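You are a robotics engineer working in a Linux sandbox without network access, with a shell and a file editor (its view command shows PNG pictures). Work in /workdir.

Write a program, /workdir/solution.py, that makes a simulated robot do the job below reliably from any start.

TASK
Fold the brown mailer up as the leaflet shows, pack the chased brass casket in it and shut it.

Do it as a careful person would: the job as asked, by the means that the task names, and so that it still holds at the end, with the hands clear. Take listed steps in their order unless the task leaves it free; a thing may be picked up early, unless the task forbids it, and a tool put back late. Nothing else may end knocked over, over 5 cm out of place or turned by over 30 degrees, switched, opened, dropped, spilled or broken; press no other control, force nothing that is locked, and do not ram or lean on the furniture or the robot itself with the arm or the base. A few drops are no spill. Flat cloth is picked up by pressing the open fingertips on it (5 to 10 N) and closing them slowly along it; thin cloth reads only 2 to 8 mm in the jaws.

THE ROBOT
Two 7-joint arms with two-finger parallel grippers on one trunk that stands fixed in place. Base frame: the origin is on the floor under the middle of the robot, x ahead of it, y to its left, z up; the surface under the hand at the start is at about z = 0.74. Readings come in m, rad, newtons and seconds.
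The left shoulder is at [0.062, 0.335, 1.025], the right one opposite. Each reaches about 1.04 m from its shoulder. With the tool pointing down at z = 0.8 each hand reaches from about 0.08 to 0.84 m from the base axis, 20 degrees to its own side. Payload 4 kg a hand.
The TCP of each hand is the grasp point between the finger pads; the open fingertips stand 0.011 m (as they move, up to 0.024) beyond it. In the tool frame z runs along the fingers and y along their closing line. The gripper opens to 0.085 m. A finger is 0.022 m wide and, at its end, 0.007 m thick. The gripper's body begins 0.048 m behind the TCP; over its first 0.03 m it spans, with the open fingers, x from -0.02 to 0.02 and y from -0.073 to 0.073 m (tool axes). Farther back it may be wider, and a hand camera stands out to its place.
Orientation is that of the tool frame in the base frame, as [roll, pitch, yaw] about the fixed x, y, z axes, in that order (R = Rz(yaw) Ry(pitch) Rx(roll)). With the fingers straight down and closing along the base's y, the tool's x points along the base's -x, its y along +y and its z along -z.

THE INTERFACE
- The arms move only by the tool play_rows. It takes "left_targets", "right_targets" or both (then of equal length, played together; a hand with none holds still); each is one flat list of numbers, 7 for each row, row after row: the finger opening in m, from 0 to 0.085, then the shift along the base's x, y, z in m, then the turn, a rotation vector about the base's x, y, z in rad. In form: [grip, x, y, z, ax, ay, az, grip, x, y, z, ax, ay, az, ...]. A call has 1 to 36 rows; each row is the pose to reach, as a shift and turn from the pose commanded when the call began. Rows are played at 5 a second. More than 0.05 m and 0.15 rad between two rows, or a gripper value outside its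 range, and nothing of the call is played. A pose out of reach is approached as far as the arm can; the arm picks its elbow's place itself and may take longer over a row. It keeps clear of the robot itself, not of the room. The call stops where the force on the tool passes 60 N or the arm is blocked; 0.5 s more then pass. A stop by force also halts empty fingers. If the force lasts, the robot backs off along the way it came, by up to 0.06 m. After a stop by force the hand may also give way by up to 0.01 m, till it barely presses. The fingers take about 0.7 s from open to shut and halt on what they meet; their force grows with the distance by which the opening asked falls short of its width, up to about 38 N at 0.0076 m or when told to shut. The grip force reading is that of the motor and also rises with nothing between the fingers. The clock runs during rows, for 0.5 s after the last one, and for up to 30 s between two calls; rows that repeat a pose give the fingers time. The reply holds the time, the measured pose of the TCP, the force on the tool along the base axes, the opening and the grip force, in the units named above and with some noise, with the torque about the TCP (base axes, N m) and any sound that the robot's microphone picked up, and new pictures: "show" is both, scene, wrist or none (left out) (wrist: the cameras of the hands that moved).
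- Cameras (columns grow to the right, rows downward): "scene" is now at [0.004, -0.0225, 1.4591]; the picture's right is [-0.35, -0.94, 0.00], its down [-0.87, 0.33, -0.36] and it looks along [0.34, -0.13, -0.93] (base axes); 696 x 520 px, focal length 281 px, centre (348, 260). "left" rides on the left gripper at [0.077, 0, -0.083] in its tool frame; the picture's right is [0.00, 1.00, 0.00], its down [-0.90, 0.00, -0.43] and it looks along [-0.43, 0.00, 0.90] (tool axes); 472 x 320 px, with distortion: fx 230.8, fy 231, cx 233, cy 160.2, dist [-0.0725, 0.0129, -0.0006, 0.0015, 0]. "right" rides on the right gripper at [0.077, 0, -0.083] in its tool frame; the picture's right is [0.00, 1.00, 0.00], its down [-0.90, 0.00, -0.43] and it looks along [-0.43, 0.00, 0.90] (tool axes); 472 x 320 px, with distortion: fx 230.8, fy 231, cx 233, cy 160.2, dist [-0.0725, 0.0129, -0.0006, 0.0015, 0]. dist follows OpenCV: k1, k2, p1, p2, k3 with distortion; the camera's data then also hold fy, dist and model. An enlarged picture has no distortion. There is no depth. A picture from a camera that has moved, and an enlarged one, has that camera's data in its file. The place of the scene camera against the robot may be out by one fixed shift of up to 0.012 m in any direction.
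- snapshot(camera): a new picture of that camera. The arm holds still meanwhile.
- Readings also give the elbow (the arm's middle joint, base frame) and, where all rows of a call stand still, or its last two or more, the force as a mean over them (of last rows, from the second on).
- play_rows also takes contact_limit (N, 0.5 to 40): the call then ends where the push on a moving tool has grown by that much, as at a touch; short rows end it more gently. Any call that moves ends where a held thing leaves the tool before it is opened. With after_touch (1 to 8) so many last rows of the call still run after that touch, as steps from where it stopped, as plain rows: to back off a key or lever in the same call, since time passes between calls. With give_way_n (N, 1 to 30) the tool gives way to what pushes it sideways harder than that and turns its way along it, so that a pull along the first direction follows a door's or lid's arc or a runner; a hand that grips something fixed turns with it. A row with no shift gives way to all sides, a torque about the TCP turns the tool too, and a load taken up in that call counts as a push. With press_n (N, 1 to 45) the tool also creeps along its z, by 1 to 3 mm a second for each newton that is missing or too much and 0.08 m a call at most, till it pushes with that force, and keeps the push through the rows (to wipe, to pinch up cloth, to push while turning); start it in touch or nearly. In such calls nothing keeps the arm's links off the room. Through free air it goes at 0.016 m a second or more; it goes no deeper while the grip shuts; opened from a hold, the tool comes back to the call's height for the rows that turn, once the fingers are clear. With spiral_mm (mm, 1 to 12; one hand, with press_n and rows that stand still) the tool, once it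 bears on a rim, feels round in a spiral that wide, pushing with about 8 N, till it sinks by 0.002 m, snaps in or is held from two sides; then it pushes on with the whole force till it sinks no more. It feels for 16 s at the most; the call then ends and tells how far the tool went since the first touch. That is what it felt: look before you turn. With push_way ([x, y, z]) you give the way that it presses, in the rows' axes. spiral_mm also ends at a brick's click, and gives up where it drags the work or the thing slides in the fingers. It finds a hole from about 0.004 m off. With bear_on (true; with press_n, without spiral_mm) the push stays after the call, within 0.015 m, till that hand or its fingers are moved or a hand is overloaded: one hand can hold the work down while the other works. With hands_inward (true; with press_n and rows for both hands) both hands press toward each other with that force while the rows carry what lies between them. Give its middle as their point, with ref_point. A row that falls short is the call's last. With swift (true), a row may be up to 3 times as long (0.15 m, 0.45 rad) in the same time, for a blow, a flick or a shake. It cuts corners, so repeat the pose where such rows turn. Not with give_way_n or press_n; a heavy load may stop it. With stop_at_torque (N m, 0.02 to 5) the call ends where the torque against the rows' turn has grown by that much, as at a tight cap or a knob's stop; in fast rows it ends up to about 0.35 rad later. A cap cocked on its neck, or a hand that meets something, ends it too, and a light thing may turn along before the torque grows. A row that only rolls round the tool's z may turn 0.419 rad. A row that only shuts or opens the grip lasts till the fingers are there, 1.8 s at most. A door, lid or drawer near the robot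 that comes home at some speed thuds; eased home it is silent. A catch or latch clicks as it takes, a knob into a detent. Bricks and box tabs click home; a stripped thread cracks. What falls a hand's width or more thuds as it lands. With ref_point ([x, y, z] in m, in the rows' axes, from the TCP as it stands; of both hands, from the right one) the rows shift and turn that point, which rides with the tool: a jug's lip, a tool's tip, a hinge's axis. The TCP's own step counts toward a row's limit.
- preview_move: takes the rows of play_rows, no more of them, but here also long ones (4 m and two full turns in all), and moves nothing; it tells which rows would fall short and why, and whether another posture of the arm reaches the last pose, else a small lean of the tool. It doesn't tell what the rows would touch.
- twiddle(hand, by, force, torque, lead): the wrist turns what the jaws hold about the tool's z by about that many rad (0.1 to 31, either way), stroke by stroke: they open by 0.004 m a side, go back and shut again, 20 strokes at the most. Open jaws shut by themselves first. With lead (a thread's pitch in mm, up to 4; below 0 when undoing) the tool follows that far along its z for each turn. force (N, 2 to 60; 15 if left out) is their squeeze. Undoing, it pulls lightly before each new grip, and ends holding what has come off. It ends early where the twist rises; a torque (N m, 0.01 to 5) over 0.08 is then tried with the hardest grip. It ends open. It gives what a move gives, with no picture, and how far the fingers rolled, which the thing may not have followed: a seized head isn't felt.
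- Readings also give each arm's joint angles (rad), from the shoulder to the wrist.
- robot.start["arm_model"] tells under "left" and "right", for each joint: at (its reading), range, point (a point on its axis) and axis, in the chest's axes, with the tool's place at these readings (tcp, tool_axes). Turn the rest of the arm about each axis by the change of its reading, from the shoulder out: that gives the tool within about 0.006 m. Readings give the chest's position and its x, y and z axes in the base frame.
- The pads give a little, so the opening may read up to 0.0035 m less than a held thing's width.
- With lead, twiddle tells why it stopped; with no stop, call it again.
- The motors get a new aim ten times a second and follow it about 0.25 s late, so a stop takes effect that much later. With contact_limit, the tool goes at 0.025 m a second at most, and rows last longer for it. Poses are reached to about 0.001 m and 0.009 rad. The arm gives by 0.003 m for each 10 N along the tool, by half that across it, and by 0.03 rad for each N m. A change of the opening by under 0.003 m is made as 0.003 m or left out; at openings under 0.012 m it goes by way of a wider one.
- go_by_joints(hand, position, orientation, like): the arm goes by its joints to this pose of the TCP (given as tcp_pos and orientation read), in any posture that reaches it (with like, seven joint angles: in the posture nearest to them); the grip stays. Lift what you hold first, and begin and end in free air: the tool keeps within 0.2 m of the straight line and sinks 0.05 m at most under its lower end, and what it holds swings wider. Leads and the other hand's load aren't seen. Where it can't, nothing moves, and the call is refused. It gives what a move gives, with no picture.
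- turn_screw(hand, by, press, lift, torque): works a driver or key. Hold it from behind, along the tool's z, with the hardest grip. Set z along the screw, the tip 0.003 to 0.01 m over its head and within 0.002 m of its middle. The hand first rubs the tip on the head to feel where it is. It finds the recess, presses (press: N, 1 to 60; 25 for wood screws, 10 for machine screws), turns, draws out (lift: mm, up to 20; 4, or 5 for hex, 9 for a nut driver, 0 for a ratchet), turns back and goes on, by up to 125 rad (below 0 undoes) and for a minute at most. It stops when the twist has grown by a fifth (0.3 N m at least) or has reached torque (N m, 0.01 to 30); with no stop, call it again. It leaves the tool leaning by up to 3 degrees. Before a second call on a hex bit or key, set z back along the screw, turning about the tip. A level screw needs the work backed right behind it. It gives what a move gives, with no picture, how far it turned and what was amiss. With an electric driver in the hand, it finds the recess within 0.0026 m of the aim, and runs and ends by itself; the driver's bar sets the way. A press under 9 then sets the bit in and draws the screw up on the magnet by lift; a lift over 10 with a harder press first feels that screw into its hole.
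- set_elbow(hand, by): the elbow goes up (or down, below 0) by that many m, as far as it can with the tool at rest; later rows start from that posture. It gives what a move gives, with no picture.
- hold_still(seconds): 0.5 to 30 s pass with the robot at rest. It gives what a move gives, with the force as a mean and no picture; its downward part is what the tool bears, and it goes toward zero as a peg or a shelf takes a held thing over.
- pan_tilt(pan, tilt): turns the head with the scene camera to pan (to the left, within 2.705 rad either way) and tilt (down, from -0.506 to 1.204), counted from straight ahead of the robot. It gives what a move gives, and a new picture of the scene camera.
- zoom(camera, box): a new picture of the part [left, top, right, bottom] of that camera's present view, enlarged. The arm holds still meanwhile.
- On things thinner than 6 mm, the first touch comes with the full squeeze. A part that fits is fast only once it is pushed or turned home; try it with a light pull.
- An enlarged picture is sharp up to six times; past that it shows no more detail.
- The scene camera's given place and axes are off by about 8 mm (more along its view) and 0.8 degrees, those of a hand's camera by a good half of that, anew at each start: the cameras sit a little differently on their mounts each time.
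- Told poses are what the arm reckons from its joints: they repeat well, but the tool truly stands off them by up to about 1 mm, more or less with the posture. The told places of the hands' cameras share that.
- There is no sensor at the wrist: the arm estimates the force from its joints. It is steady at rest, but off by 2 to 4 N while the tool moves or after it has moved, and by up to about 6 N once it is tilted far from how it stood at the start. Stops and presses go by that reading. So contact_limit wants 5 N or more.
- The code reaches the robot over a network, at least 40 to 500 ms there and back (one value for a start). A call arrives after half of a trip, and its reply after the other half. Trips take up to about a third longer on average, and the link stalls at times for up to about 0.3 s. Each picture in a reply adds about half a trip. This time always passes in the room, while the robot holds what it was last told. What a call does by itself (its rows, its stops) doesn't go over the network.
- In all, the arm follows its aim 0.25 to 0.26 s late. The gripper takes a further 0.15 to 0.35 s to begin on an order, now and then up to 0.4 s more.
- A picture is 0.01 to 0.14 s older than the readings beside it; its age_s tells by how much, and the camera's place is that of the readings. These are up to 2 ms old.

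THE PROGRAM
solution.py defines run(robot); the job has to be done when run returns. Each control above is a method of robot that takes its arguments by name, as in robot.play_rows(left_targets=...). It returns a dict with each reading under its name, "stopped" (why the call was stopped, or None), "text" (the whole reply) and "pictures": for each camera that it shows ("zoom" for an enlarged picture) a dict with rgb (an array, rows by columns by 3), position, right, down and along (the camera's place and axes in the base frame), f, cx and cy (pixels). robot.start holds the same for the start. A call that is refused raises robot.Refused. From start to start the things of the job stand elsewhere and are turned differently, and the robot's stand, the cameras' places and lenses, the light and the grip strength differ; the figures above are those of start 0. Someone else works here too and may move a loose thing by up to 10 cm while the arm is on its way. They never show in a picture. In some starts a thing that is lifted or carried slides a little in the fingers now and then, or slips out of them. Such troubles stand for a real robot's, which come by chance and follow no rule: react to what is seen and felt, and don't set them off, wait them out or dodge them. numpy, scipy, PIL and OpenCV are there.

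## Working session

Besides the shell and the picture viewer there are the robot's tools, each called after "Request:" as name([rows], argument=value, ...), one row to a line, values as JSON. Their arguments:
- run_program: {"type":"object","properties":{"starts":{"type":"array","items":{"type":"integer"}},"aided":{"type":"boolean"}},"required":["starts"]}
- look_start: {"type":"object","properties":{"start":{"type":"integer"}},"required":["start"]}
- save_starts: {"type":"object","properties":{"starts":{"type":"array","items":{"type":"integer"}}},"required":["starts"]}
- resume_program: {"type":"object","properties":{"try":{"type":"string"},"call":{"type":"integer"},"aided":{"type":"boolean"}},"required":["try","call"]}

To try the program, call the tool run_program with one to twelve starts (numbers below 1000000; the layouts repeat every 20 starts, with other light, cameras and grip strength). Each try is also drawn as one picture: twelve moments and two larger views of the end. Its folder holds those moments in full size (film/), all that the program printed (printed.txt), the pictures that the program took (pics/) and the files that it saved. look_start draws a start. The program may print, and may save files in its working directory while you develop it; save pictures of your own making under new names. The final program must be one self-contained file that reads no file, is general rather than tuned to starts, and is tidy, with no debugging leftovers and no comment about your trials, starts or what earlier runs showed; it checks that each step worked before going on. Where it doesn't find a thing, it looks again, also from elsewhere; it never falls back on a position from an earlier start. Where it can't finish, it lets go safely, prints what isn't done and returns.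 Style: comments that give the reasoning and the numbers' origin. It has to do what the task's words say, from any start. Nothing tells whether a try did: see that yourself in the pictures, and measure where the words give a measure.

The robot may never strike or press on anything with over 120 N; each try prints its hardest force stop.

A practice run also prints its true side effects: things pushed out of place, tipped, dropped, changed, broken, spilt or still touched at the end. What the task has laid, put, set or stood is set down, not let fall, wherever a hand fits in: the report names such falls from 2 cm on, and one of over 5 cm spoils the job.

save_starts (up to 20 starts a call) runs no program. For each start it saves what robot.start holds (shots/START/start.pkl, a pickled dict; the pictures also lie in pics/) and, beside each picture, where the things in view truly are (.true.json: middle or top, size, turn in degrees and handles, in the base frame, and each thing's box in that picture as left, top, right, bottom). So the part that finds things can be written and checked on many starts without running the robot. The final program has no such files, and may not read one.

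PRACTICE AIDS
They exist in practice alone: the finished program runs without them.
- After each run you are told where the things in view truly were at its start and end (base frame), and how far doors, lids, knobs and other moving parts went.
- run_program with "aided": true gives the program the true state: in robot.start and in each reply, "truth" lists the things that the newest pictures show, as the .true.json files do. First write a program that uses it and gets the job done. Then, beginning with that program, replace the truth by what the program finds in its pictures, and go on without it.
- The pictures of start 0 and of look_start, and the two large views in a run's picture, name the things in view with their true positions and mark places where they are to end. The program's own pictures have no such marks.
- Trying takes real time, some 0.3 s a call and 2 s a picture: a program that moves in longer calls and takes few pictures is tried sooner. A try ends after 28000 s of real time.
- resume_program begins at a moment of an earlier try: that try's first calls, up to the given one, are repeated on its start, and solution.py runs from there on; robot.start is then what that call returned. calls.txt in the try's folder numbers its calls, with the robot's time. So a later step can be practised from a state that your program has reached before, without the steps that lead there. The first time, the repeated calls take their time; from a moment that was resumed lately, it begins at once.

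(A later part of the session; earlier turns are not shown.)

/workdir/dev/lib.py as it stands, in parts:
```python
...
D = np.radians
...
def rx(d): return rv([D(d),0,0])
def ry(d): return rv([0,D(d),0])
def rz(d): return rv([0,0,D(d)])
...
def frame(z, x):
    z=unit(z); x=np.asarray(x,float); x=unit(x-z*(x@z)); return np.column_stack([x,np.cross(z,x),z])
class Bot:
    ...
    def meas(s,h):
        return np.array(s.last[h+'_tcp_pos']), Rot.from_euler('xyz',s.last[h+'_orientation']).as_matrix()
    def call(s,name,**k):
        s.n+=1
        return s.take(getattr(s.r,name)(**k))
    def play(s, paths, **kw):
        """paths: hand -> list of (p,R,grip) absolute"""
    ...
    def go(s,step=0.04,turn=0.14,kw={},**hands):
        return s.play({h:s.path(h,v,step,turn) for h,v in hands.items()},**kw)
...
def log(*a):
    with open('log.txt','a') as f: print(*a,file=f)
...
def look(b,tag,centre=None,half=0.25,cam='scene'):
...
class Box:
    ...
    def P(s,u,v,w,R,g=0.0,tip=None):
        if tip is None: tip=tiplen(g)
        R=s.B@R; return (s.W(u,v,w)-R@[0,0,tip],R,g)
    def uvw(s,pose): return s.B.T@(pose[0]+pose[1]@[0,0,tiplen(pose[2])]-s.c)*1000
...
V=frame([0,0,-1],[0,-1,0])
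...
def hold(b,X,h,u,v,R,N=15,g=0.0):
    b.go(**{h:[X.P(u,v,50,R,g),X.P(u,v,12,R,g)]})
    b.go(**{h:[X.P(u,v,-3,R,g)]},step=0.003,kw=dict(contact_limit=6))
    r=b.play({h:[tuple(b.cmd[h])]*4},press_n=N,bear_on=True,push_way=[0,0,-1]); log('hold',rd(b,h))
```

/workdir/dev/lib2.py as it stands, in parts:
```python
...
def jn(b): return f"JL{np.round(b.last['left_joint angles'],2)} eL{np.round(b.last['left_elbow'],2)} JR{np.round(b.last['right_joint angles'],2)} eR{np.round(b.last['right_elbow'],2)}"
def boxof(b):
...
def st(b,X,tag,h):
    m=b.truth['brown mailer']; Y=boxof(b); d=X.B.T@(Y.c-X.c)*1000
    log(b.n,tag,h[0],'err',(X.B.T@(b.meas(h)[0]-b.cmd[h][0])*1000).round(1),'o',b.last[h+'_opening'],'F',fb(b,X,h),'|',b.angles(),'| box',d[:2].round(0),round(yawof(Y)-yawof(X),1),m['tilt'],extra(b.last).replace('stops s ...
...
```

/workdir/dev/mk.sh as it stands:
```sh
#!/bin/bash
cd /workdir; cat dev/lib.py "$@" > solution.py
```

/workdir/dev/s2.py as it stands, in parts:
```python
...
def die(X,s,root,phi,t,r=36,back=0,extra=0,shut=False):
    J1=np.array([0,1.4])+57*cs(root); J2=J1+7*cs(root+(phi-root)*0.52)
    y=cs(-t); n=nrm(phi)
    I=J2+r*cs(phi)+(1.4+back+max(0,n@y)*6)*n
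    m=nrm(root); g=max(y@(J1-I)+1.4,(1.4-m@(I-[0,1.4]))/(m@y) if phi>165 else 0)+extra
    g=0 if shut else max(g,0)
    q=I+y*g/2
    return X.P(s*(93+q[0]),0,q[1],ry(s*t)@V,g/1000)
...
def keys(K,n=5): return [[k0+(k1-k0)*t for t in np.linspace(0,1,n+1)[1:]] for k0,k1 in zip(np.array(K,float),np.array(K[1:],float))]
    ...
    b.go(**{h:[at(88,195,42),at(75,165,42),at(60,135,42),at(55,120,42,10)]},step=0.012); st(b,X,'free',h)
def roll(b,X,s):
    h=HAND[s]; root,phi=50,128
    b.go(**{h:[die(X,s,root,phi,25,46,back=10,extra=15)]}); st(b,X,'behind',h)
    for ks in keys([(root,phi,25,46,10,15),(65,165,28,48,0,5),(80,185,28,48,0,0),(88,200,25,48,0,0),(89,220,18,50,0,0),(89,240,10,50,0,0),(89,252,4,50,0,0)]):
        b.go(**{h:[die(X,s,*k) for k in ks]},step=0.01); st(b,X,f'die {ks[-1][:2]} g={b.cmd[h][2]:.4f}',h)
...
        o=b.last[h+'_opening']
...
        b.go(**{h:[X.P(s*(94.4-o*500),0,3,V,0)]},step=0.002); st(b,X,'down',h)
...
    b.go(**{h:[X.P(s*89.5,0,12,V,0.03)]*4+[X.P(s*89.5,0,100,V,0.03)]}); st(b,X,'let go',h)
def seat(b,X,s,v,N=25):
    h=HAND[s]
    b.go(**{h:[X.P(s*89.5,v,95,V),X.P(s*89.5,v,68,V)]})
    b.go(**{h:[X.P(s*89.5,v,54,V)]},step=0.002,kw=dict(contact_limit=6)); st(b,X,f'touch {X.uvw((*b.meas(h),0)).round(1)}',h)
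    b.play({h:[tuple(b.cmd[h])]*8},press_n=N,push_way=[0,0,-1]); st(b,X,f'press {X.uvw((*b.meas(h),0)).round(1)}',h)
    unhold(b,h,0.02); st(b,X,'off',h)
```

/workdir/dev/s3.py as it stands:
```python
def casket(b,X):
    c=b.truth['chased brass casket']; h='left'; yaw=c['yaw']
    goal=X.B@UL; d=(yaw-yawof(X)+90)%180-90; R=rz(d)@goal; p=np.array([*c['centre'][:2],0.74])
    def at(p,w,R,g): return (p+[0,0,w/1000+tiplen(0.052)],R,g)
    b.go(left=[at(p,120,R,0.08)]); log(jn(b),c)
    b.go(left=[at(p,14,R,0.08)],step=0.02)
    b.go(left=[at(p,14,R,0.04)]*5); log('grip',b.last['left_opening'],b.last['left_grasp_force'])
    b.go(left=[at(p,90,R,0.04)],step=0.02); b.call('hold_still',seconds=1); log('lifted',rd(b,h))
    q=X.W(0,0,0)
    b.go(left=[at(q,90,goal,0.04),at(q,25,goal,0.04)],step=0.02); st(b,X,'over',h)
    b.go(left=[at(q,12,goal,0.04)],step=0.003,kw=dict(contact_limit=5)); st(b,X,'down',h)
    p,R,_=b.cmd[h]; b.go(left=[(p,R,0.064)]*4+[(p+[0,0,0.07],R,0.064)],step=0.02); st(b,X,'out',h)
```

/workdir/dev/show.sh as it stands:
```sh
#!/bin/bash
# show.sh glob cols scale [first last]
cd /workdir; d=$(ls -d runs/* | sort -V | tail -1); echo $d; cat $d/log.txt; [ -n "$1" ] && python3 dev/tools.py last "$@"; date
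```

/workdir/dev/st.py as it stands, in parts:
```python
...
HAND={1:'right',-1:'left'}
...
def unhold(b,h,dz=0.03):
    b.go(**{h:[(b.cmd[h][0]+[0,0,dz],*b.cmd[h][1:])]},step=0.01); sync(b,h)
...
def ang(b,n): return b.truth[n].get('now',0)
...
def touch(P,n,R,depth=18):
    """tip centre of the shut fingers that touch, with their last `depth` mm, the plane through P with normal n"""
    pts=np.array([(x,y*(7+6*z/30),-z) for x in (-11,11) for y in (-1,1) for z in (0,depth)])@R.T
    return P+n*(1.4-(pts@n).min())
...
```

Request:
resume_program(try="038_start0", call=216, aided=true)

```text
start 0: the program ran to its end; ended at 476 s after 16 calls; force stops 0; side effects: mailer is still touched; mailer left roll is still touched; picture: runs/039_start0/film.png
truly, at the start (base frame, m): brown mailer middle [0.385, -0.175, 0.741], turned -42.0 degrees; chased brass casket middle [0.482, 0.148, 0.756], turned -176.0 degrees; brown mailer inside top [0.387, -0.172, 0.743], turned -42.0 degrees; brown mailer right inner wall middle [0.522, -0.299, 0.741], turned to 0.0 degrees (shut 90.0, open 0.0); brown mailer right wall top middle [0.499, -0.278, 0.741], turned to 0.0 degrees (shut 90.0, open 0.0); brown mailer right outer wall middle [0.475, -0.256, 0.741], turned to -0.0 degrees (shut 90.0, open 0.0); brown mailer right front ear middle [0.415, -0.311, 0.741], turned to -0.0 degrees (shut 90.0, open 0.0); brown mailer right back ear middle [0.523, -0.19, 0.741], turned to 0.0 degrees (shut 90.0, open 0.0); brown mailer right lid wing middle [0.571, -0.122, 0.741], turned to 0.0 degrees (shut 90.0, open 0.0); brown mailer tuck flap middle [0.546, 0.004, 0.741], turned to -0.0 degrees (shut 90.0, open 0.0); brown mailer front wall middle [0.33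, -0.236, 0.741], turned to 0.0 degrees (shut 90.0, open 0.0); brown mailer back wall middle [0.44, -0.113, 0.741], turned to -0.0 degrees (shut 90.0, open 0.0); brown mailer left lid wing middle [0.418, 0.016, 0.741], turned to 0.0 degrees (shut 90.0, open 0.0); brown mailer lid middle [0.494, -0.053, 0.741], turned to -0.0 degrees (shut 90.0, open 0.0); leaflet middle [0.798, -0.084, 0.873], turned -101.0 degrees; brown mailer left back ear middle [0.355, -0.038, 0.741], turned to 0.0 degrees (shut 90.0, open 0.0)
truly, at the end (base frame, m): brown mailer middle [0.448, -0.134, 0.741], turned -85.0 degrees; chased brass casket middle [0.482, 0.148, 0.756], turned -176.0 degrees; brown mailer inside top [0.452, -0.134, 0.743], turned -85.0 degrees; brown mailer left wall top middle [0.44, -0.044, 0.798], turned to 92.8 degrees (shut 90.0, open 0.0); brown mailer left inner wall middle [0.44, -0.048, 0.77], turned to 86.5 degrees (shut 90.0, open 0.0); brown mailer left outer wall middle [0.439, -0.041, 0.77], turned to 89.5 degrees (shut 90.0, open 0.0); brown mailer right inner wall middle [0.456, -0.22, 0.77], turned to 86.6 degrees (shut 90.0, open 0.0); brown mailer right outer wall middle [0.456, -0.227, 0.77], turned to 89.5 degrees (shut 90.0, open 0.0); brown mailer back wall middle [0.502, -0.129, 0.77], turned to 89.2 degrees (shut 90.0, open 0.0); brown mailer left back ear middle [0.47, -0.041, 0.769], turned to 89.5 degrees (shut 90.0, open 0.0); brown mailer left front ear middle [0.409, -0.047, 0.769], turned to 89.5 degrees (shut 90.0, open 0.0); brown mailer front wall middle [0.394, -0.139, 0.77], turned to 89.2 degrees (shut 90.0, open 0.0); brown mailer right wall top middle [0.456, -0.224, 0.798], turned to 92.7 degrees (shut 90.0, open 0.0);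 brown mailer left lid wing middle [0.509, -0.025, 0.849], turned to -1.4 degrees (shut 90.0, open 0.0); brown mailer lid middle [0.518, -0.128, 0.849], turned to -16.2 degrees (shut 90.0, open 0.0); brown mailer tuck flap middle [0.54, -0.125, 0.923], turned to -0.0 degrees (shut 90.0, open 0.0)
truly, parts that move: brown mailer right inner wall turns from 90 (shut) to 0 (open) degrees: 0 at the start, 0 to 86.6 on the way, 86.6 at the end; brown mailer right wall top turns from 90 (shut) to 0 (open) degrees: 0 at the start, 0 to 92.7 on the way, 92.7 at the end; brown mailer right outer wall turns from 90 (shut) to 0 (open) degrees: -0 at the start, -0 to 89.5 on the way, 89.5 at the end; brown mailer right front ear turns from 90 (shut) to 0 (open) degrees: -0 at the start, -0 to 89.5 on the way, 89.5 at the end; brown mailer right back ear turns from 90 (shut) to 0 (open) degrees: 0 at the start, 0 to 0 on the way, 0 at the end; brown mailer right lid wing turns from 90 (shut) to 0 (open) degrees: 0 at the start, 0 to 0 on the way, 0 at the end; brown mailer tuck flap turns from 90 (shut) to 0 (open) degrees: -0 at the start, -0 to -0 on the way, -0 at the end; brown mailer front wall turns from 90 (shut) to 0 (open) degrees: 0 at the start, 0 to 89.2 on the way, 89.2 at the end
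```

```bash
cd /workdir; dev/show.sh | grep -v OFF | sed 's/BW.*LIW/LIW/; s/L=-16.*box/box/' | cut -c1-200
```

```text
runs/039_start0
2 begin LIW=17 LLW=-1 LOW=52 LWT=57 L=-16 RFE=89 RIW=87 ROW=90 RWT=93 [0.447, -0.134, 0.741] -85.0 0
3 behind l err [-0.2 -0.5  0.2] o 0.0536 F [ 2.1 -0.1 -0.7] | LIW=17 LLW=-1 LOW=51 LWT=57 box [0. 0.] 0.0 0 
4 die [ 65. 165.] g=0.0592 l err [ 0.3 -0.6  0.4] o 0.0601 F [-0.6 -0.3  1.1] | LIW=22 LLW=-1 LOW=62 LWT=77 box [0. 0.] 0.0 0 
5 die [ 80. 185.] g=0.0566 l err [0.2 0.  0.6] o 0.0572 F [-0.3  0.   1.1] | LIW=22 LLW=-1 LOW=80 LWT=79 box [0. 0.] 0.0 0 
6 die [ 88. 200.] g=0.0569 l err [-0.4 -0.1 -0. ] o 0.0572 F [ 0.  -1.7  1. ] | LIW=23 LLW=-1 LOW=86 LWT=86 box [0. 0.] 0.0 0 
7 die [ 89. 220.] g=0.0487 l err [0.5 0.  0.9] o 0.0504 F [ 1.5 -1.1  1.6] | LIW=27 LLW=-1 LOW=88 LWT=98 box [0. 0.] 0.0 0 
8 die [ 89. 240.] g=0.0341 l err [-0.4  0.7  2. ] o 0.0331 F [-0.8 -1.1  4.3] | LIW=50 LLW=-1 LOW=89 LWT=98 box [0. 0.] 0.0 0 
9 die [ 89. 252.] g=0.0244 l err [0.3 0.8 0.7] o 0.0252 F [1.6 2.2 1.9] | LIW=62 LLW=-1 LOW=89 LWT=98 box [0. 0.] 0.0 0 
CALL 9
10 pinch l err [-7.8 -0.1  1.6] o 0.0092 F [-12.2  -3.1   7.6] | LIW=111 LLW=-1 LOW=90 LWT=69 box [0. 0.] 0.0 0 
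11 pinch l err [-0.2 -0.1  1.6] o 0.0092 F [ 0.5 -1.5  3.2] | LIW=111 LLW=-1 LOW=90 LWT=69 box [0. 0.] 0.0 0 
12 let go l err [-0.3 -0.2  0.2] o 0.03 F [ 0.4 -1.1  0.7] | LIW=101 LLW=-1 LOW=90 LWT=78 box [0. 0.] 0.0 0 
14 touch [-88.8   0.6  60.5] l err [0. 0. 0.] o 0.0 F [0.6 0.3 1.5] | LIW=99 LLW=-1 LOW=90 LWT=81 box [0. 0.] -0.0 0 heard: click, click | stopped in row 7 (left hand): the force on the tool changed b
15 press [-87.4   0.4  58.5] l err [ 1.4 -0.2 10.5] o 0.0 F [-7.8 -6.1 34.6] | LIW=86 LLW=-1 LOW=90 LWT=94 box [0. 0.] -0.0 0 
16 off l err [0. 0. 0.] o 0.0 F [1.2 0.2 2.3] | LIW=86 LLW=-1 LOW=90 LWT=93 box [0. 0.] -0.0 0 
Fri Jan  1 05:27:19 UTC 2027
```

```bash
cd /workdir
tail -3 runs/039_start0/calls.txt | cut -c1-200
python3 - <<'E'
import re
s=open('/workdir/dev/s2.py').read()
a=s.index('def roll('); z=s.index('def seat(')
s=s[:a]+'''def roll(b,X,s):
    h=HAND[s]; root,phi=50,128
    b.go(**{h:[die(X,s,root,phi,25,46,back=10,extra=15)]}); st(b,X,'behind',h)
    for ks in keys([(root,phi,25,46,10,15),(65,165,28,48,0,5),(80,185,28,48,0,0),(88,200,25,48,0,0),(89,220,18,50,0,0),(89,240,10,50,0,0),(89,252,4,50,0,0)]):
        b.go(**{h:[die(X,s,*k) for k in ks]},step=0.01); st(b,X,f'die {ks[-1][:2]} g={b.cmd[h][2]:.4f}',h)
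    for k in range(3):
        p=X.P(s*86,0,10,V,0); b.go(**{h:[p]*2+[X.P(s*89,0,10,V,0)]*4}); st(b,X,'pinch',h)
        o=b.last[h+'_opening']
        if o<0.012: break
        b.go(**{h:[X.P(s*(94.4-o*500),0,3,V,0)]},step=0.002); st(b,X,'down',h)
        b.go(**{h:[X.P(s*(90.4-o*500),0,10,V,o+0.008)]*3}); st(b,X,'open',h)
    b.go(**{h:[X.P(s*89.5,0,12,V,0.03)]*4+[X.P(s*89.5,0,100,V,0.03)]}); st(b,X,'let go',h)
'''+s[z:]
open('/workdir/dev/s2.py','w').write(s)
E
```

```text
230 472.6 s play_rows
231 474.9 s play_rows
232 476.2 s play_rows
```

```bash
cd /workdir
cat > dev/s4.py <<'E'
LH=np.array([0,54.7,58.4])
def lidax(th): return np.array([0,-np.cos(D(th)),np.sin(D(th))]),np.array([0,-np.sin(D(th)),-np.cos(D(th))])
def lidang(b): return 180-ang(b,'back wall')-ang(b,'lid')
def wing(b,X,s):
    h=HAND[s]; th0=lidang(b); uu=np.array([s,0,0.]); be=D(25)
    def grip(A,g,out=0):
        d,n=lidax(th0); e=np.cos(D(A))*uu+np.sin(D(A))*n; z=-(np.cos(be)*d+np.sin(be)*e)
        return X.P(*(LH+82*uu+60*d+30*e-out*z),frame(z,-e),g)
    b.go(**{h:[X.P(s*150,0,190,V),X.P(s*160,60,190,rz(-s*80)@V),grip(0,0.03,60),grip(0,0.03)]}); st(b,X,'at wing',h); log(jn(b))
    b.go(**{h:[grip(0,0)]*4}); st(b,X,'pinch',h)
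    for a0,a1 in ((0,60),(60,122)):
        b.go(**{h:[grip(A,0) for A in np.linspace(a0,a1,10)[1:]]}); st(b,X,'twist',h)
    log(jn(b)); b.call('hold_still',seconds=4)
    b.go(**{h:[grip(A,0) for A in np.linspace(122,72,8)[1:]]+[grip(72,0.025)]*3+[grip(72,0.025,60)]}); st(b,X,'let go',h)
    R=rx(8)@ry(s*16)@V
    def push(A,th,r=34,back=0):
        d,n=lidax(th); e=np.cos(D(A))*uu+np.sin(D(A))*n; m=np.sin(D(A))*uu-np.cos(D(A))*n
        return X.P(*(touch(LH+82*uu+55*d+r*e,m,R)+back*m),R)
    b.go(**{h:[X.P(s*160,30,190,rz(-s*80)@V),X.P(s*150,30,170,R),push(70,th0,back=25),push(70,th0,back=3)]}); st(b,X,'beside',h); log('CALL',b.n)
    for ks in keys([(70,th0),(100,th0+2),(125,th0+13),(150,th0+27),(172,th0+38)],5):
        b.go(**{h:[push(*k) for k in ks]},step=0.012); st(b,X,f'push {ks[-1]}',h)
    b.call('hold_still',seconds=5); st(b,X,'held',h); log(jn(b))
    b.go(**{h:[push(150,th0+24),push(125,th0+12),push(100,th0+5),push(85,th0+5,back=15),X.P(s*150,20,170,R)]},step=0.015); st(b,X,'free',h)
def tuck(b,X):
    h='right'; th0=lidang(b)
    def grip(th,T,g,out=0):
        d,n=lidax(th); e=lidax(th-T)[0]
        return X.P(*(LH+[35,0,0]+104.5*d+(22+out)*e),frame(-e,[1,0,0]),g)
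    b.go(right=[X.P(150,20,250,V),X.P(120,60,250,rz(-90)@V),X.P(80,80,250,rz(-180)@V),X.P(35,100,250,rz(-270)@V,0.05)]); st(b,X,'over',h); log(jn(b))
    b.go(right=[grip(th0,10,0.05,45),grip(th0,10,0.05)]+[grip(th0,10,0)]*5); st(b,X,'pinch',h); log(jn(b))
    for ks in keys([(th0,10),(125,50),(135,100)],8):
        b.go(right=[grip(*k,0) for k in ks]); st(b,X,f'twist {ks[-1]}',h); log(jn(b))
    b.call('hold_still',seconds=4)
    b.go(right=[grip(*k,0) for k in keys([(135,100),(120,58)],6)[0]]+[grip(120,58,0.03)]*3+[grip(120,58,0.03,50)]); st(b,X,'let go',h)
    b.go(right=[X.P(80,50,260,rz(-270)@V),X.P(120,40,250,rz(-180)@V),X.P(160,20,230,rz(-90)@V),X.P(200,0,180,V)])
E
cat > dev/r.py <<'E'
def run(robot):
    b=Bot(robot); look(b,'begin',centre=[0.44,-0.13,0.74]); X=boxof(b); Rh=ry(11)@V
    b.go(left=[X.P(-89,0,120,V)])
    wing(b,X,-1); look(b,'wing'); log('CALL',b.n)
    unhold(b,'right'); b.go(right=[X.P(26,0,100,Rh),X.P(200,-20,150,V)]); X=boxof(b)
    Rh=ry(-11)@V; b.go(left=[X.P(-130,-30,120,Rh),X.P(-26,-10,100,Rh)]); hold(b,X,'left',-26,-10,Rh,N=38); log('CALL',b.n)
    X=boxof(b); wing(b,X,1); look(b,'wing'); log('CALL',b.n)
    X=boxof(b); tuck(b,X); look(b,'tuck'); log('CALL',b.n)
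E
python3 -c "
import sys; exec(open('dev/lib.py').read()); print(rz(80)@V[:,0], rz(-90)@V[:,0])"
dev/mk.sh dev/lib2.py dev/kin.py dev/st.py dev/s2.py dev/s3.py dev/s4.py dev/r.py
```

```text
[ 0.9848 -0.1736  0.    ] [-1. -0.  0.]
```

Request:
resume_program(try="039_start0", call=232, aided=true)

```text
start 0: the program ran to its end; ended at 611 s after 47 calls; force stops 0; side effects: mailer is still touched; mailer left roll is still touched; picture: runs/040_start0/film.png
truly, at the start (base frame, m): brown mailer middle [0.385, -0.175, 0.741], turned -42.0 degrees; chased brass casket middle [0.482, 0.148, 0.756], turned -176.0 degrees; brown mailer inside top [0.387, -0.172, 0.743], turned -42.0 degrees; brown mailer right inner wall middle [0.522, -0.299, 0.741], turned to 0.0 degrees (shut 90.0, open 0.0); brown mailer right wall top middle [0.499, -0.278, 0.741], turned to 0.0 degrees (shut 90.0, open 0.0); brown mailer right outer wall middle [0.475, -0.256, 0.741], turned to -0.0 degrees (shut 90.0, open 0.0); brown mailer right front ear middle [0.415, -0.311, 0.741], turned to -0.0 degrees (shut 90.0, open 0.0); brown mailer right back ear middle [0.523, -0.19, 0.741], turned to 0.0 degrees (shut 90.0, open 0.0); brown mailer right lid wing middle [0.571, -0.122, 0.741], turned to 0.0 degrees (shut 90.0, open 0.0); brown mailer tuck flap middle [0.546, 0.004, 0.741], turned to -0.0 degrees (shut 90.0, open 0.0); brown mailer front wall middle [0.33, -0.236, 0.741], turned to 0.0 degrees (shut 90.0, open 0.0); brown mailer back wall middle [0.44, -0.113, 0.741], turned to -0.0 degrees (shut 90.0, open 0.0); brown mailer left lid wing middle [0.418, 0.016, 0.741], turned to 0.0 degrees (shut 90.0, open 0.0); brown mailer lid middle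 [0.494, -0.053, 0.741], turned to -0.0 degrees (shut 90.0, open 0.0); leaflet middle [0.798, -0.084, 0.873], turned -101.0 degrees; brown mailer left back ear middle [0.355, -0.038, 0.741], turned to 0.0 degrees (shut 90.0, open 0.0)
truly, at the end (base frame, m): brown mailer middle [0.449, -0.136, 0.741], turned -85.0 degrees; chased brass casket middle [0.482, 0.148, 0.756], turned -176.0 degrees; brown mailer inside top [0.453, -0.136, 0.743], turned -85.0 degrees; brown mailer front wall middle [0.395, -0.141, 0.77], turned to 89.5 degrees (shut 90.0, open 0.0); brown mailer left inner wall middle [0.441, -0.05, 0.77], turned to 86.5 degrees (shut 90.0, open 0.0); brown mailer left front ear middle [0.41, -0.049, 0.769], turned to 89.5 degrees (shut 90.0, open 0.0); brown mailer left outer wall middle [0.441, -0.043, 0.77], turned to 89.5 degrees (shut 90.0, open 0.0); brown mailer left wall top middle [0.441, -0.046, 0.798], turned to 92.8 degrees (shut 90.0, open 0.0); brown mailer back wall middle [0.502, -0.131, 0.77], turned to 90.7 degrees (shut 90.0, open 0.0); brown mailer right inner wall middle [0.457, -0.222, 0.77], turned to 86.7 degrees (shut 90.0, open 0.0); brown mailer lid middle [0.529, -0.129, 0.843], turned to -31.7 degrees (shut 90.0, open 0.0); brown mailer left lid wing middle [0.505, -0.053, 0.855], turned to 101.2 degrees (shut 90.0, open 0.0); brown mailer right front ear middle [0.427, -0.229, 0.769], turned to 89.5 degrees (shut 90.0, open 0.0); brown mailer right outer wall middle [0.457, -0.229, 0.77], turned to 89.5 degrees (shut 90.0, open 0.0); brown mailer right wall top middle [0.457, -0.226, 0.798], turned to 92.5 degrees (shut 90.0, open 0.0); brown mailer right lid wing middle [0.519, -0.208, 0.855], turned to 102.2 degrees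 (shut 90.0, open 0.0)
truly, parts that move: brown mailer right inner wall turns from 90 (shut) to 0 (open) degrees: 0 at the start, 0 to 86.7 on the way, 86.7 at the end; brown mailer right wall top turns from 90 (shut) to 0 (open) degrees: 0 at the start, 0 to 92.7 on the way, 92.5 at the end; brown mailer right outer wall turns from 90 (shut) to 0 (open) degrees: -0 at the start, -0 to 89.5 on the way, 89.5 at the end; brown mailer right front ear turns from 90 (shut) to 0 (open) degrees: -0 at the start, -0 to 89.5 on the way, 89.5 at the end; brown mailer right back ear turns from 90 (shut) to 0 (open) degrees: 0 at the start, 0 to 0 on the way, 0 at the end; brown mailer right lid wing turns from 90 (shut) to 0 (open) degrees: 0 at the start, 0 to 102.3 on the way, 102.2 at the end; brown mailer tuck flap turns from 90 (shut) to 0 (open) degrees: -0 at the start, -0 to 98.5 on the way, 56 at the end; brown mailer front wall turns from 90 (shut) to 0 (open) degrees: 0 at the start, 0 to 89.5 on the way, 89.5 at the end
```

```bash
cd /workdir; cat > dev/sh2.sh <<'E'
#!/bin/bash
# compact log: drops the finished walls
/workdir/dev/show.sh "$@" | grep -v OFF | sed -E 's/ (FW|LBE|LFE|LIW|LOW|LWT|RBE|RFE|RIW|ROW|RWT)=(8[5-9]|9[0-4])//g' | cut -c1-230
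E
chmod +x dev/sh2.sh; dev/sh2.sh
```

```text
runs/040_start0
2 begin BW=89 LLW=-1 L=-16 [0.448, -0.134, 0.741] -85.0 0
4 at wing l err [-0.6 -0.6 -0.4] o 0.03 F [ 0.5 -0.3 -1.4] | BW=89 LLW=-1 L=-16 | box [0. 0.] 0.0 0 
JL[ 0.19  0.82 -0.31  1.36 -0.35  1.05  1.19] eL[0.36 0.28 1.31] JR[-0.23  0.84 -0.73  1.97  0.7   0.53  2.32] eR[ 0.36 -0.41  1.31]
5 pinch l err [-0.2  0.  -0.5] o 0.0029 F [ 0.9 -0.2 -1.3] | BW=89 L=-16 | box [0. 0.] 0.0 0 
6 twist l err [-0.5 -0.1 -0.4] o 0.0029 F [ 0.1 -0.4 -0.3] | BW=89 LLW=59 L=-17 | box [0. 0.] 0.0 0 
7 twist l err [ 0.1 -0.9 -0.4] o 0.0032 F [ 2.9 -1.4 -0.3] | BW=90 LLW=121 L=-18 | box [0. 0.] 0.2 0 
JL[ 1.11  0.94  0.62  1.03 -0.27  1.39 -1.23] eL[0.22 0.03 1.27] JR[-0.23  0.84 -0.73  1.97  0.7   0.53  2.32] eR[ 0.36 -0.41  1.31]
9 let go l err [-1.2 -0.1 -0.2] o 0.0248 F [-0.8  0.5  0.4] | BW=89 LLW=70 L=-16 | box [-0.  0.] 0.3 0 
10 beside l err [-0.5 -0.5 -0.3] o 0.0 F [-0.9  0.1  0. ] | BW=89 LLW=70 L=-16 | box [-0.  0.] 0.3 0 
CALL 10
11 push [100. 109.] l err [-1.1  0.5 -0.7] o 0.0 F [-2.3 -1.  -1.4] | BW=89 LLW=101 L=-16 | box [-0.  0.] 0.3 0 
12 push [125. 120.] l err [-0.8  0.1 -0.4] o 0.0 F [-2.8 -2.5 -1.1] | BW=89 LLW=131 L=-23 | box [-0.  0.] 0.3 0 
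13 push [150. 134.] l err [-0.8 -0.2 -0.2] o 0.0 F [-1.7 -3.5  1.5] | BW=88 LLW=170 L=-30 | box [-0.  0.] 0.3 0 
14 push [172. 145.] l err [-1.5  0.5  0.5] o 0.0 F [-1.5 -2.3  3.3] | BW=86 LLW=172 L=-48 | box [-0.  0.] 0.3 0 
15 held l err [-1.1 -0.1  0.5] o 0.0 F [-0.8 -1.3  2.6] | BW=86 LLW=172 L=-48 | box [-0.  0.] 0.3 0 
JL[ 0.45  0.75 -0.33  1.47  0.18  0.67  2.28] eL[0.32 0.21 1.33] JR[-0.23  0.84 -0.73  1.97  0.7   0.53  2.32] eR[ 0.36 -0.41  1.31]
16 free l err [-0.6 -0.3 -0.4] o 0.0 F [ 1.8 -0.2 -1.4] | BW=89 LLW=102 L=-26 | box [-0.  0.] 0.4 0 
17 wing BW=89 LLW=102 L=-26 [0.448, -0.134, 0.741] -85.0 0
CALL 17
hold l p[ 0.4344 -0.1034  0.766 ] F[-8.4  9.7 35.2] o0.0
CALL 23
24 at wing r err [-1.7 -0.2  0.7] o 0.03 F [-0.3 -0.6  1.2] | BW=89 LLW=102 L=-26 | box [0. 0.] -0.0 0 
JL[ 0.61  0.88 -0.3   1.56  0.2   0.59  2.11] eL[0.33 0.15 1.3 ] JR[-0.3   1.05 -0.57  1.05  0.03  1.58  1.42] eR[ 0.4  -0.44  1.24]
25 pinch r err [-1.3 -0.6  0.1] o 0.0029 F [-3.3  0.   1.6] | BW=89 LLW=101 L=-26 | box [0. 0.] -0.0 0 
26 twist r err [-0.4  0.  -0.8] o 0.0029 F [-0.8  2.  -2.7] | BW=90 LLW=101 L=-27 | box [0. 0.] -0.0 0 
27 twist r err [ 1.4 -0.8 -0.6] o 0.0029 F [ 4.6 -0.1 -1.4] | BW=91 LLW=101 L=-27 | box [0. 0.] -0.0 0 
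JL[ 0.61  0.88 -0.3   1.55  0.2   0.59  2.11] eL[0.33 0.15 1.3 ] JR[ 0.52  0.65  0.17  1.51  0.11  1.14 -0.85] eR[ 0.28 -0.21  1.36]
29 let go r err [-0.5 -1.5  0.1] o 0.0248 F [0.1 0.3 0.1] | BW=91 LLW=101 L=-26 | box [0. 1.] -0.3 0 
30 beside r err [-0.4 -0.5 -0.1] o 0.0 F [-0.2  0.4  0.1] | BW=91 LLW=101 L=-26 | box [1. 1.] -0.1 0 
CALL 30
31 push [100.  118.8] r err [-0.7 -0.8 -0.1] o 0.0 F [ 1.8 -0.2 -0.3] | BW=91 LLW=101 L=-24 | box [1. 1.] -0.1 0 
32 push [125.  129.8] r err [ 0.1 -0.7 -0.2] o 0.0 F [ 2.2 -1.9 -0.5] | BW=90 LLW=101 L=-30 | box [1. 1.] -0.1 0 
33 push [150.  143.8] r err [-1.1 -1.3  0.2] o 0.0 F [ 1.5 -1.5  1.9] | BW=88 LLW=101 L=-40 | box [1. 1.] -0.1 0 
34 push [172.  154.8] r err [-0.3 -0.5  1.1] o 0.0 F [ 3.1 -3.7  3.3] | BW=87 LLW=101 L=-58 | box [1. 1.] -0.1 0 
35 held r err [-1.1 -0.5  0.8] o 0.0 F [ 1.9 -2.1  3.1] | BW=87 LLW=101 L=-59 | box [1. 1.] -0.0 0 
JL[ 0.61  0.88 -0.3   1.55  0.2   0.59  2.11] eL[0.33 0.15 1.3 ] JR[-0.44  0.84 -0.96  1.73  0.62  0.74  2.55] eR[ 0.34 -0.47  1.31]
36 free r err [-0.4 -0.8  0.4] o 0.0 F [-0.1 -0.3 -1.1] | BW=89 LLW=101 L=-33 | box [1. 1.] -0.0 0 
37 wing BW=89 LLW=101 L=-33 RLW=102 [0.448, -0.136, 0.741] -85.0 0
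CALL 37
39 over r err [-1.3 -1.   0.3] o 0.0497 F [ 1.3 -1.  -1. ] | BW=89 LLW=101 L=-33 | box [0. 0.] 0.0 0 
JL[ 0.61  0.88 -0.3   1.55  0.2   0.59  2.11] eL[0.33 0.15 1.3 ] JR[ 0.36  0.53  0.04  1.26 -0.02  1.35 -1.8 ] eR[ 0.26 -0.26  1.39]
40 pinch r err [-1.  -1.2  0.1] o 0.0029 F [-0.7 -1.9  1.6] | BW=89 LLW=101 L=-32 RLW=102 TF=8 | box [0. 0.] 0.0 0 
JL[ 0.61  0.88 -0.3   1.55  0.2   0.59  2.11] eL[0.33 0.15 1.29] JR[ 0.27  1.05 -0.02  0.61 -0.06  1.91 -1.77] eR[ 0.41 -0.24  1.24]
41 twist [125.  50.] r err [-0.7 -1.7  0.9] o 0.0029 F [0.7 1.  2.6] | BW=89 LLW=101 L=-33 RLW=102 TF=48 | box [0. 0.] 0.0 0 
JL[ 0.61  0.88 -0.31  1.55  0.2   0.59  2.11] eL[0.33 0.15 1.29] JR[ 0.4   0.45  0.04  1.72  0.08  0.73 -1.9 ] eR[ 0.23 -0.26  1.4 ]
42 twist [135. 100.] r err [-0.8 -1.3  2. ] o 0.0032 F [ 2.4 -2.3  2.8] | BW=89 LLW=101 L=-42 RLW=102 TF=98 | box [0. 0.] -0.0 0 
JL[ 0.61  0.88 -0.31  1.55  0.2   0.59  2.11] eL[0.33 0.15 1.29] JR[ 1.24  0.72  0.97  2.46  0.16 -0.68 -2.34] eR[ 0.16 -0.07  1.34]
44 let go r err [-0.8 -1.6  0.2] o 0.03 F [ 1.5 -1.2 -1.4] | BW=91 LLW=101 L=-32 RLW=102 TF=56 | box [0. 0.] -0.0 0 
47 tuck BW=91 LLW=101 L=-32 RLW=102 [0.449, -0.136, 0.741] -85.0 0
CALL 47
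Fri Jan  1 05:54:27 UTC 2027
```

```bash
cd /workdir
tail -1 runs/040_start0/calls.txt
cat > dev/s5.py <<'E'
def close(b,X):
    h='right'; th0=lidang(b); T0=56
    def at(th,T,r,t,back=0):
        R=rx(t)@V; e,n=lidax(th-T)
        return X.P(*(touch(LH+104.5*lidax(th)[0]+r*e,-n,R,depth=8)-back*n),R)
    p=at(th0,T0,42,0,12)
    b.go(right=[X.P(200,0,240,V),X.P(60,110,240,V),(p[0]+[0,0,0.04],*p[1:]),p]); st(b,X,'behind',h); log(jn(b))
    for ks in keys([(th0,T0,42,0,12),(th0-3,T0+3,42,0,0),(108,68,42,0,0),(95,76,40,0,0),(70,78,38,5,0),(45,80,36,12,0)],5):
        b.go(right=[at(*k) for k in ks],step=0.015); st(b,X,f'close {ks[-1]}',h)
    R=rz(180)@V
    b.go(left=[X.P(-200,40,120,rz(90)@V),X.P(-170,110,110,R,0.05),X.P(-20,110,90,R,0.05),X.P(0,85,26,R,0.05)]); log(jn(b))
    b.go(left=[X.P(0,66,26,R,0.05)],step=0.004); st(b,X,'backstop','left'); log('CALL',b.n)
    for i,ks in enumerate(keys([(45,80,36,12,0),(24,82,34,15,0),(33,92,33,15,0),(33,102,32,15,0),(33,110,32,15,0),(27,110,32,15,0),(21,106,32,15,0)],4)):
        b.go(right=[at(*k) for k in ks],step=0.008); st(b,X,f'close {ks[-1]}',h)
        if i==0: b.call('hold_still',seconds=5); st(b,X,'held',h)
    look(b,'entered',half=0.15); log('CALL',b.n)
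    p=at(21,106,32,15,15); b.go(right=[p,(p[0]+[0,0,0.05],*p[1:]),X.P(0,-30,125,V)],step=0.02); st(b,X,'off',h)
    b.go(right=[X.P(0,54.7-85*np.cos(D(a))+5,58.4+85*np.sin(D(a))+2,V) for a in (26,20,14,8,4)],step=0.01); st(b,X,'down',h)
    b.play({h:[tuple(b.cmd[h])]*25},press_n=20,push_way=[0,0,-1]); st(b,X,f'press {X.uvw((*b.meas(h),0)).round(1)}',h)
    unhold(b,h,0.04); st(b,X,'up',h)
    b.go(left=[X.P(0,90,30,R,0.05),X.P(-20,110,120,R,0.05),X.P(-200,60,150,rz(90)@V)],right=[X.P(0,-30,120,V),X.P(220,-20,150,V)]); look(b,'shut',half=0.15)
    b.call('hold_still',seconds=15); look(b,'later',half=0.15)
E
cat > dev/r.py <<'E'
def run(robot):
    b=Bot(robot); look(b,'begin',centre=[0.44,-0.13,0.74]); X=boxof(b); Rh=ry(-11)@V
    unhold(b,'left'); b.go(left=[X.P(-26,-10,100,Rh),X.P(-200,-20,150,V)]); X=boxof(b)
    casket(b,X); b.go(left=[X.P(-200,-20,150,V)]); look(b,'packed'); log(b.truth['chased brass casket']); log('CALL',b.n)
    close(b,boxof(b))
E
dev/mk.sh dev/lib2.py dev/kin.py dev/st.py dev/s2.py dev/s3.py dev/s4.py dev/s5.py dev/r.py
```

```text
279 610.8 s zoom
```

Request:
resume_program(try="040_start0", call=279, aided=true)

```text
start 0: the program crashed; ended at 683 s after 31 calls; force stops 0; side effects: none; picture: runs/041_start0/film.png
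truly, at the start (base frame, m): brown mailer middle [0.385, -0.175, 0.741], turned -42.0 degrees; chased brass casket middle [0.482, 0.148, 0.756], turned -176.0 degrees; brown mailer inside top [0.387, -0.172, 0.743], turned -42.0 degrees; brown mailer right inner wall middle [0.522, -0.299, 0.741], turned to 0.0 degrees (shut 90.0, open 0.0); brown mailer right wall top middle [0.499, -0.278, 0.741], turned to 0.0 degrees (shut 90.0, open 0.0); brown mailer right outer wall middle [0.475, -0.256, 0.741], turned to -0.0 degrees (shut 90.0, open 0.0); brown mailer right front ear middle [0.415, -0.311, 0.741], turned to -0.0 degrees (shut 90.0, open 0.0); brown mailer right back ear middle [0.523, -0.19, 0.741], turned to 0.0 degrees (shut 90.0, open 0.0); brown mailer right lid wing middle [0.571, -0.122, 0.741], turned to 0.0 degrees (shut 90.0, open 0.0); brown mailer tuck flap middle [0.546, 0.004, 0.741], turned to -0.0 degrees (shut 90.0, open 0.0); brown mailer front wall middle [0.33, -0.236, 0.741], turned to 0.0 degrees (shut 90.0, open 0.0); brown mailer back wall middle [0.44, -0.113, 0.741], turned to -0.0 degrees (shut 90.0, open 0.0); brown mailer left lid wing middle [0.418, 0.016, 0.741], turned to 0.0 degrees (shut 90.0, open 0.0); brown mailer lid middle [0.494, -0.053, 0.741], turned to -0.0 degrees (shut 90.0, open 0.0); leaflet middle [0.798, -0.084, 0.873], turned -101.0 degrees; brown mailer left back ear middle [0.355, -0.038, 0.741], turned to 0.0 degrees (shut 90.0, open 0.0)
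truly, at the end (base frame, m): brown mailer middle [0.453, -0.15, 0.741], turned -92.0 degrees; chased brass casket middle [0.443, -0.136, 0.759], turned 96.0 degrees; brown mailer inside top [0.457, -0.15, 0.743], turned -92.0 degrees; brown mailer back wall middle [0.506, -0.152, 0.77], turned to 90.2 degrees (shut 90.0, open 0.0); brown mailer lid middle [0.457, -0.15, 0.817], turned to 68.7 degrees (shut 90.0, open 0.0); brown mailer tuck flap middle [0.405, -0.148, 0.811], turned to 102.4 degrees (shut 90.0, open 0.0); brown mailer left lid wing middle [0.452, -0.072, 0.799], turned to 102.0 degrees (shut 90.0, open 0.0); brown mailer right lid wing middle [0.447, -0.227, 0.799], turned to 102.0 degrees (shut 90.0, open 0.0); brown mailer left inner wall middle [0.456, -0.064, 0.77], turned to 86.5 degrees (shut 90.0, open 0.0); brown mailer right inner wall middle [0.449, -0.236, 0.77], turned to 86.8 degrees (shut 90.0, open 0.0); brown mailer left wall top middle [0.456, -0.06, 0.798], turned to 92.8 degrees (shut 90.0, open 0.0); brown mailer right wall top middle [0.449, -0.24, 0.798], turned to 92.5 degrees (shut 90.0, open 0.0); brown mailer front wall middle [0.398, -0.148, 0.77], turned to 89.4 degrees (shut 90.0, open 0.0); brown mailer left outer wall middle [0.456, -0.056, 0.77], turned to 89.5 degrees (shut 90.0, open 0.0); brown mailer right outer wall middle [0.449, -0.243, 0.77], turned to 89.5 degrees (shut 90.0, open 0.0); brown mailer left front ear middle [0.425, -0.059, 0.769], turned to 89.5 degrees (shut 90.0, open 0.0)
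truly, parts that move: brown mailer right inner wall turns from 90 (shut) to 0 (open) degrees: 0 at the start, 0 to 86.8 on the way, 86.8 at the end; brown mailer right wall top turns from 90 (shut) to 0 (open) degrees: 0 at the start, 0 to 92.7 on the way, 92.5 at the end; brown mailer right outer wall turns from 90 (shut) to 0 (open) degrees: -0 at the start, -0 to 89.5 on the way, 89.5 at the end; brown mailer right front ear turns from 90 (shut) to 0 (open) degrees: -0 at the start, -0 to -0 on the way, -0 at the end; brown mailer right back ear turns from 90 (shut) to 0 (open) degrees: 0 at the start, 0 to 0 on the way, 0 at the end; brown mailer right lid wing turns from 90 (shut) to 0 (open) degrees: 0 at the start, 0 to 102.2 on the way, 102 at the end; brown mailer tuck flap turns from 90 (shut) to 0 (open) degrees: -0 at the start, -0 to 108.2 on the way, 102.4 at the end; brown mailer front wall turns from 90 (shut) to 0 (open) degrees: 0 at the start, 0 to 89.5 on the way, 89.4 at the end
Traceback (most recent call last):
  File "solution.py", line 494, in run
    close(b,boxof(b))
    ~~~~~^^^^^^^^^^^^
  File "solution.py", line 484, in close
    p=at(21,106,32,15,15); b.go(right=[p,(p[0]+[0,0,0.05],*p[1:]),X.P(0,-30,125,V)],step=0.02); st(b,X,'off',h)
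                           ~~~~^^^^^^^^^^^^^^^^^^^^^^^^^^^^^^^^^^^^^^^^^^^^^^^^^^^^^^^^^^^^^^^
  File "solution.py", line 69, in go
    return s.play({h:s.path(h,v,step,turn) for h,v in hands.items()},**kw)
           ~~~~~~^^^^^^^^^^^^^^^^^^^^^^^^^^^^^^^^^^^^^^^^^^^^^^^^^^^^^^^^^
  File "solution.py", line 44, in play
    log('   SHORT',s.n,extra(r)); raise RuntimeError('short')
                                  ^^^^^^^^^^^^^^^^^^^^^^^^^^^
RuntimeError: short
```

```bash
cd /workdir; dev/sh2.sh '*zoom*' 3 0.6
```

```text
runs/041_start0
2 begin BW=91 LLW=101 L=-32 RLW=102 TF=56 [0.449, -0.136, 0.741] -85.0 0
JL[ 0.73  0.56  0.49  1.73 -0.32  0.93 -0.18] eL[0.23 0.18 1.38] JR[-0.62  0.49 -0.87  1.76  0.41  1.09  2.84] eR[ 0.21 -0.45  1.4 ] {'name': 'chased brass casket', 'centre': [0.482, 0.148, 0.756], 'size': [0.092, 0.052, 0.031], '
grip 0.0516 38.0
lifted l p[0.4815 0.1465 0.8507] F[ 0.   0.3 -2.8] o0.0516
10 over l err [ 1.  -0.5 -0.1] o 0.0516 F [ 0.8  0.1 -0.8] | BW=90 LLW=102 L=-32 RLW=102 TF=56 | box [17. 10.] -8.2 0 
11 down l err [0. 0. 0.] o 0.0516 F [0.5 0.3 0.2] | BW=90 LLW=102 L=-32 RLW=102 TF=56 | box [17. 10.] -8.0 0 stopped in row 5 (left hand): the force on the tool changed by as much as was asked; the commanded pose now lies on the r
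12 out l err [-0.5 -0.5  0.3] o 0.064 F [ 0.1  0.2 -0.1] | BW=90 LLW=102 L=-31 RLW=102 TF=56 | box [15.  4.] -7.2 0 
14 packed BW=90 LLW=102 L=-31 RLW=102 TF=56 [0.454, -0.15, 0.741] -92.0 0
{'name': 'chased brass casket', 'centre': [0.444, -0.136, 0.759], 'size': [0.092, 0.052, 0.031], 'yaw': 96.0, 'tilt': 0, 'foot_top_z': [0.743, 0.774]}
CALL 14
15 behind r err [-0.2  1.  -0.3] o 0.0 F [ 0.4 -0.6  0.7] | BW=90 LLW=102 L=-31 RLW=102 TF=56 | box [0. 0.] 0.0 0 
JL[ 0.38  0.48 -0.39  1.73  0.22  0.97  2.2 ] eL[0.24 0.26 1.4 ] JR[-0.06  0.72 -0.76  1.28  0.49  1.33  2.42] eR[ 0.33 -0.35  1.34]
16 close [117.8  59.   42.    0.    0. ] r err [ 0.1  0.5 -0.6] o 0.0 F [-1.3  1.2  0.3] | BW=90 LLW=102 L=-28 RLW=102 TF=56 | box [0. 0.] 0.0 0 
17 close [108.  68.  42.   0.   0.] r err [ 0.7  0.7 -0.2] o 0.0 F [0.5 0.2 0.7] | BW=90 LLW=102 L=-17 RLW=102 TF=63 | box [0. 0.] 0.0 0 
18 close [95. 76. 40.  0.  0.] r err [0.2 1.  0.3] o 0.0 F [-1.6  0.4  1.3] | BW=91 LLW=102 L=-5 RLW=102 TF=73 | box [0. 0.] 0.0 0 
19 close [70. 78. 38.  5.  0.] r err [-0.1  0.6  0.2] o 0.0 F [ 0.  -0.5  3.3] | BW=91 LLW=102 L=19 RLW=102 TF=77 | box [0. 0.] 0.0 0 
20 close [45. 80. 36. 12.  0.] r err [0.3 0.6 0.2] o 0.0 F [-1.8 -0.8  3.7] | BW=91 LLW=102 L=43 RLW=102 TF=83 | box [0. 0.] 0.0 0 
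JL[ 0.9   1.16  0.36  0.75 -0.34  1.28 -0.61] eL[0.3  0.03 1.19] JR[ 0.05  0.4  -0.7   2.12  0.68  0.65  1.88] eR[ 0.22 -0.33  1.41]
22 backstop l err [ 0.3 -0.2  1. ] o 0.0504 F [-0.2  1.8  0. ] | BW=91 LLW=102 L=43 RLW=102 TF=83 | box [0. 0.] 0.0 0 
CALL 22
23 close [24. 82. 34. 15.  0.] r err [-0.2 -0.4 -0.6] o 0.0 F [ 0.3 -1.8  2.3] | BW=91 LLW=102 L=65 RLW=102 TF=84 | box [-0.  0.] -0.2 0 
24 held r err [-0.1 -0.2  0. ] o 0.0 F [-0.3 -2.3  2.2] | BW=91 LLW=102 L=64 RLW=102 TF=84 | box [-0.  0.] -0.2 0 
25 close [33. 92. 33. 15.  0.] r err [ 0.1 -0.4  0.1] o 0.0 F [ 0.6 -4.6  1.8] | BW=91 LLW=102 L=56 RLW=102 TF=92 | box [0. 1.] -0.2 0 
26 close [ 33. 102.  32.  15.   0.] r err [-0.1  0.1  0.8] o 0.0 F [ 0.7 -5.1  2.7] | BW=90 LLW=102 L=56 RLW=102 TF=101 | box [0. 1.] -0.2 0 
27 close [ 33. 110.  32.  15.   0.] r err [-0.1 -1.2  0.1] o 0.0 F [ 0.4 -5.8  2.3] | BW=90 LLW=102 L=57 RLW=102 TF=107 | box [-0.  1.] 0.0 0 
28 close [ 27. 110.  32.  15.   0.] r err [-0.3 -0.5  0.4] o 0.0 F [ 1.1 -3.4  3.2] | BW=90 LLW=102 L=64 RLW=102 TF=108 | box [-0.  1.] 0.0 0 
29 close [ 21. 106.  32.  15.   0.] r err [-0.4  0.4  0.3] o 0.0 F [-0.1 -2.6  2.5] | BW=90 LLW=102 L=70 RLW=102 TF=106 | box [-0.  1.] 0.0 0 
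30 entered BW=90 LLW=102 L=70 RLW=102 TF=106 [0.455, -0.15, 0.741] -92.0 0
CALL 30
   SHORT 31 right hand out of reach, approached as far as the arm can: row 7 (row 7: the arm would meet the other arm; short by 0.017 m and 0.087 rad)
/workdir/runs/041_start0 4
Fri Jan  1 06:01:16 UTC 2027
```

```bash
cd /workdir
python3 - <<'E'
s=open('/workdir/dev/s5.py').read()
a=s.index("    p=at(21,106,32,15,15)")
s=s[:a]+'''def press(b,X):
    h='right'; R=rz(180)@V
    b.go(left=[X.P(0,90,30,R,0.05),X.P(-20,110,120,R,0.05),X.P(-200,60,150,rz(90)@V)],right=[X.P(0,-85,70,rx(15)@V),X.P(0,-85,125,rx(10)@V)],step=0.025); st(b,X,'off',h)
    b.go(right=[X.P(0,-30,125,V)]+[X.P(0,54.7-85*np.cos(D(a))+5,58.4+85*np.sin(D(a))+2,V) for a in (26,20,14,8,4)],step=0.01); st(b,X,'down',h)
    b.play({h:[tuple(b.cmd[h])]*25},press_n=20,push_way=[0,0,-1]); st(b,X,f'press {X.uvw((*b.meas(h),0)).round(1)}',h)
    unhold(b,h,0.04); st(b,X,'up',h)
    b.go(right=[X.P(0,-30,120,V),X.P(220,-20,150,V)]); look(b,'shut',half=0.15)
    b.call('hold_still',seconds=25); look(b,'later',half=0.15)
'''
open('/workdir/dev/s5.py','w').write(s)
E
cat > dev/r.py <<'E'
def run(robot):
    b=Bot(robot); look(b,'begin',centre=[0.44,-0.13,0.74]); X=boxof(b)
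    press(b,X)
E
dev/mk.sh dev/lib2.py dev/kin.py dev/st.py dev/s2.py dev/s3.py dev/s4.py dev/s5.py dev/r.py
```

```text
(no output)
```

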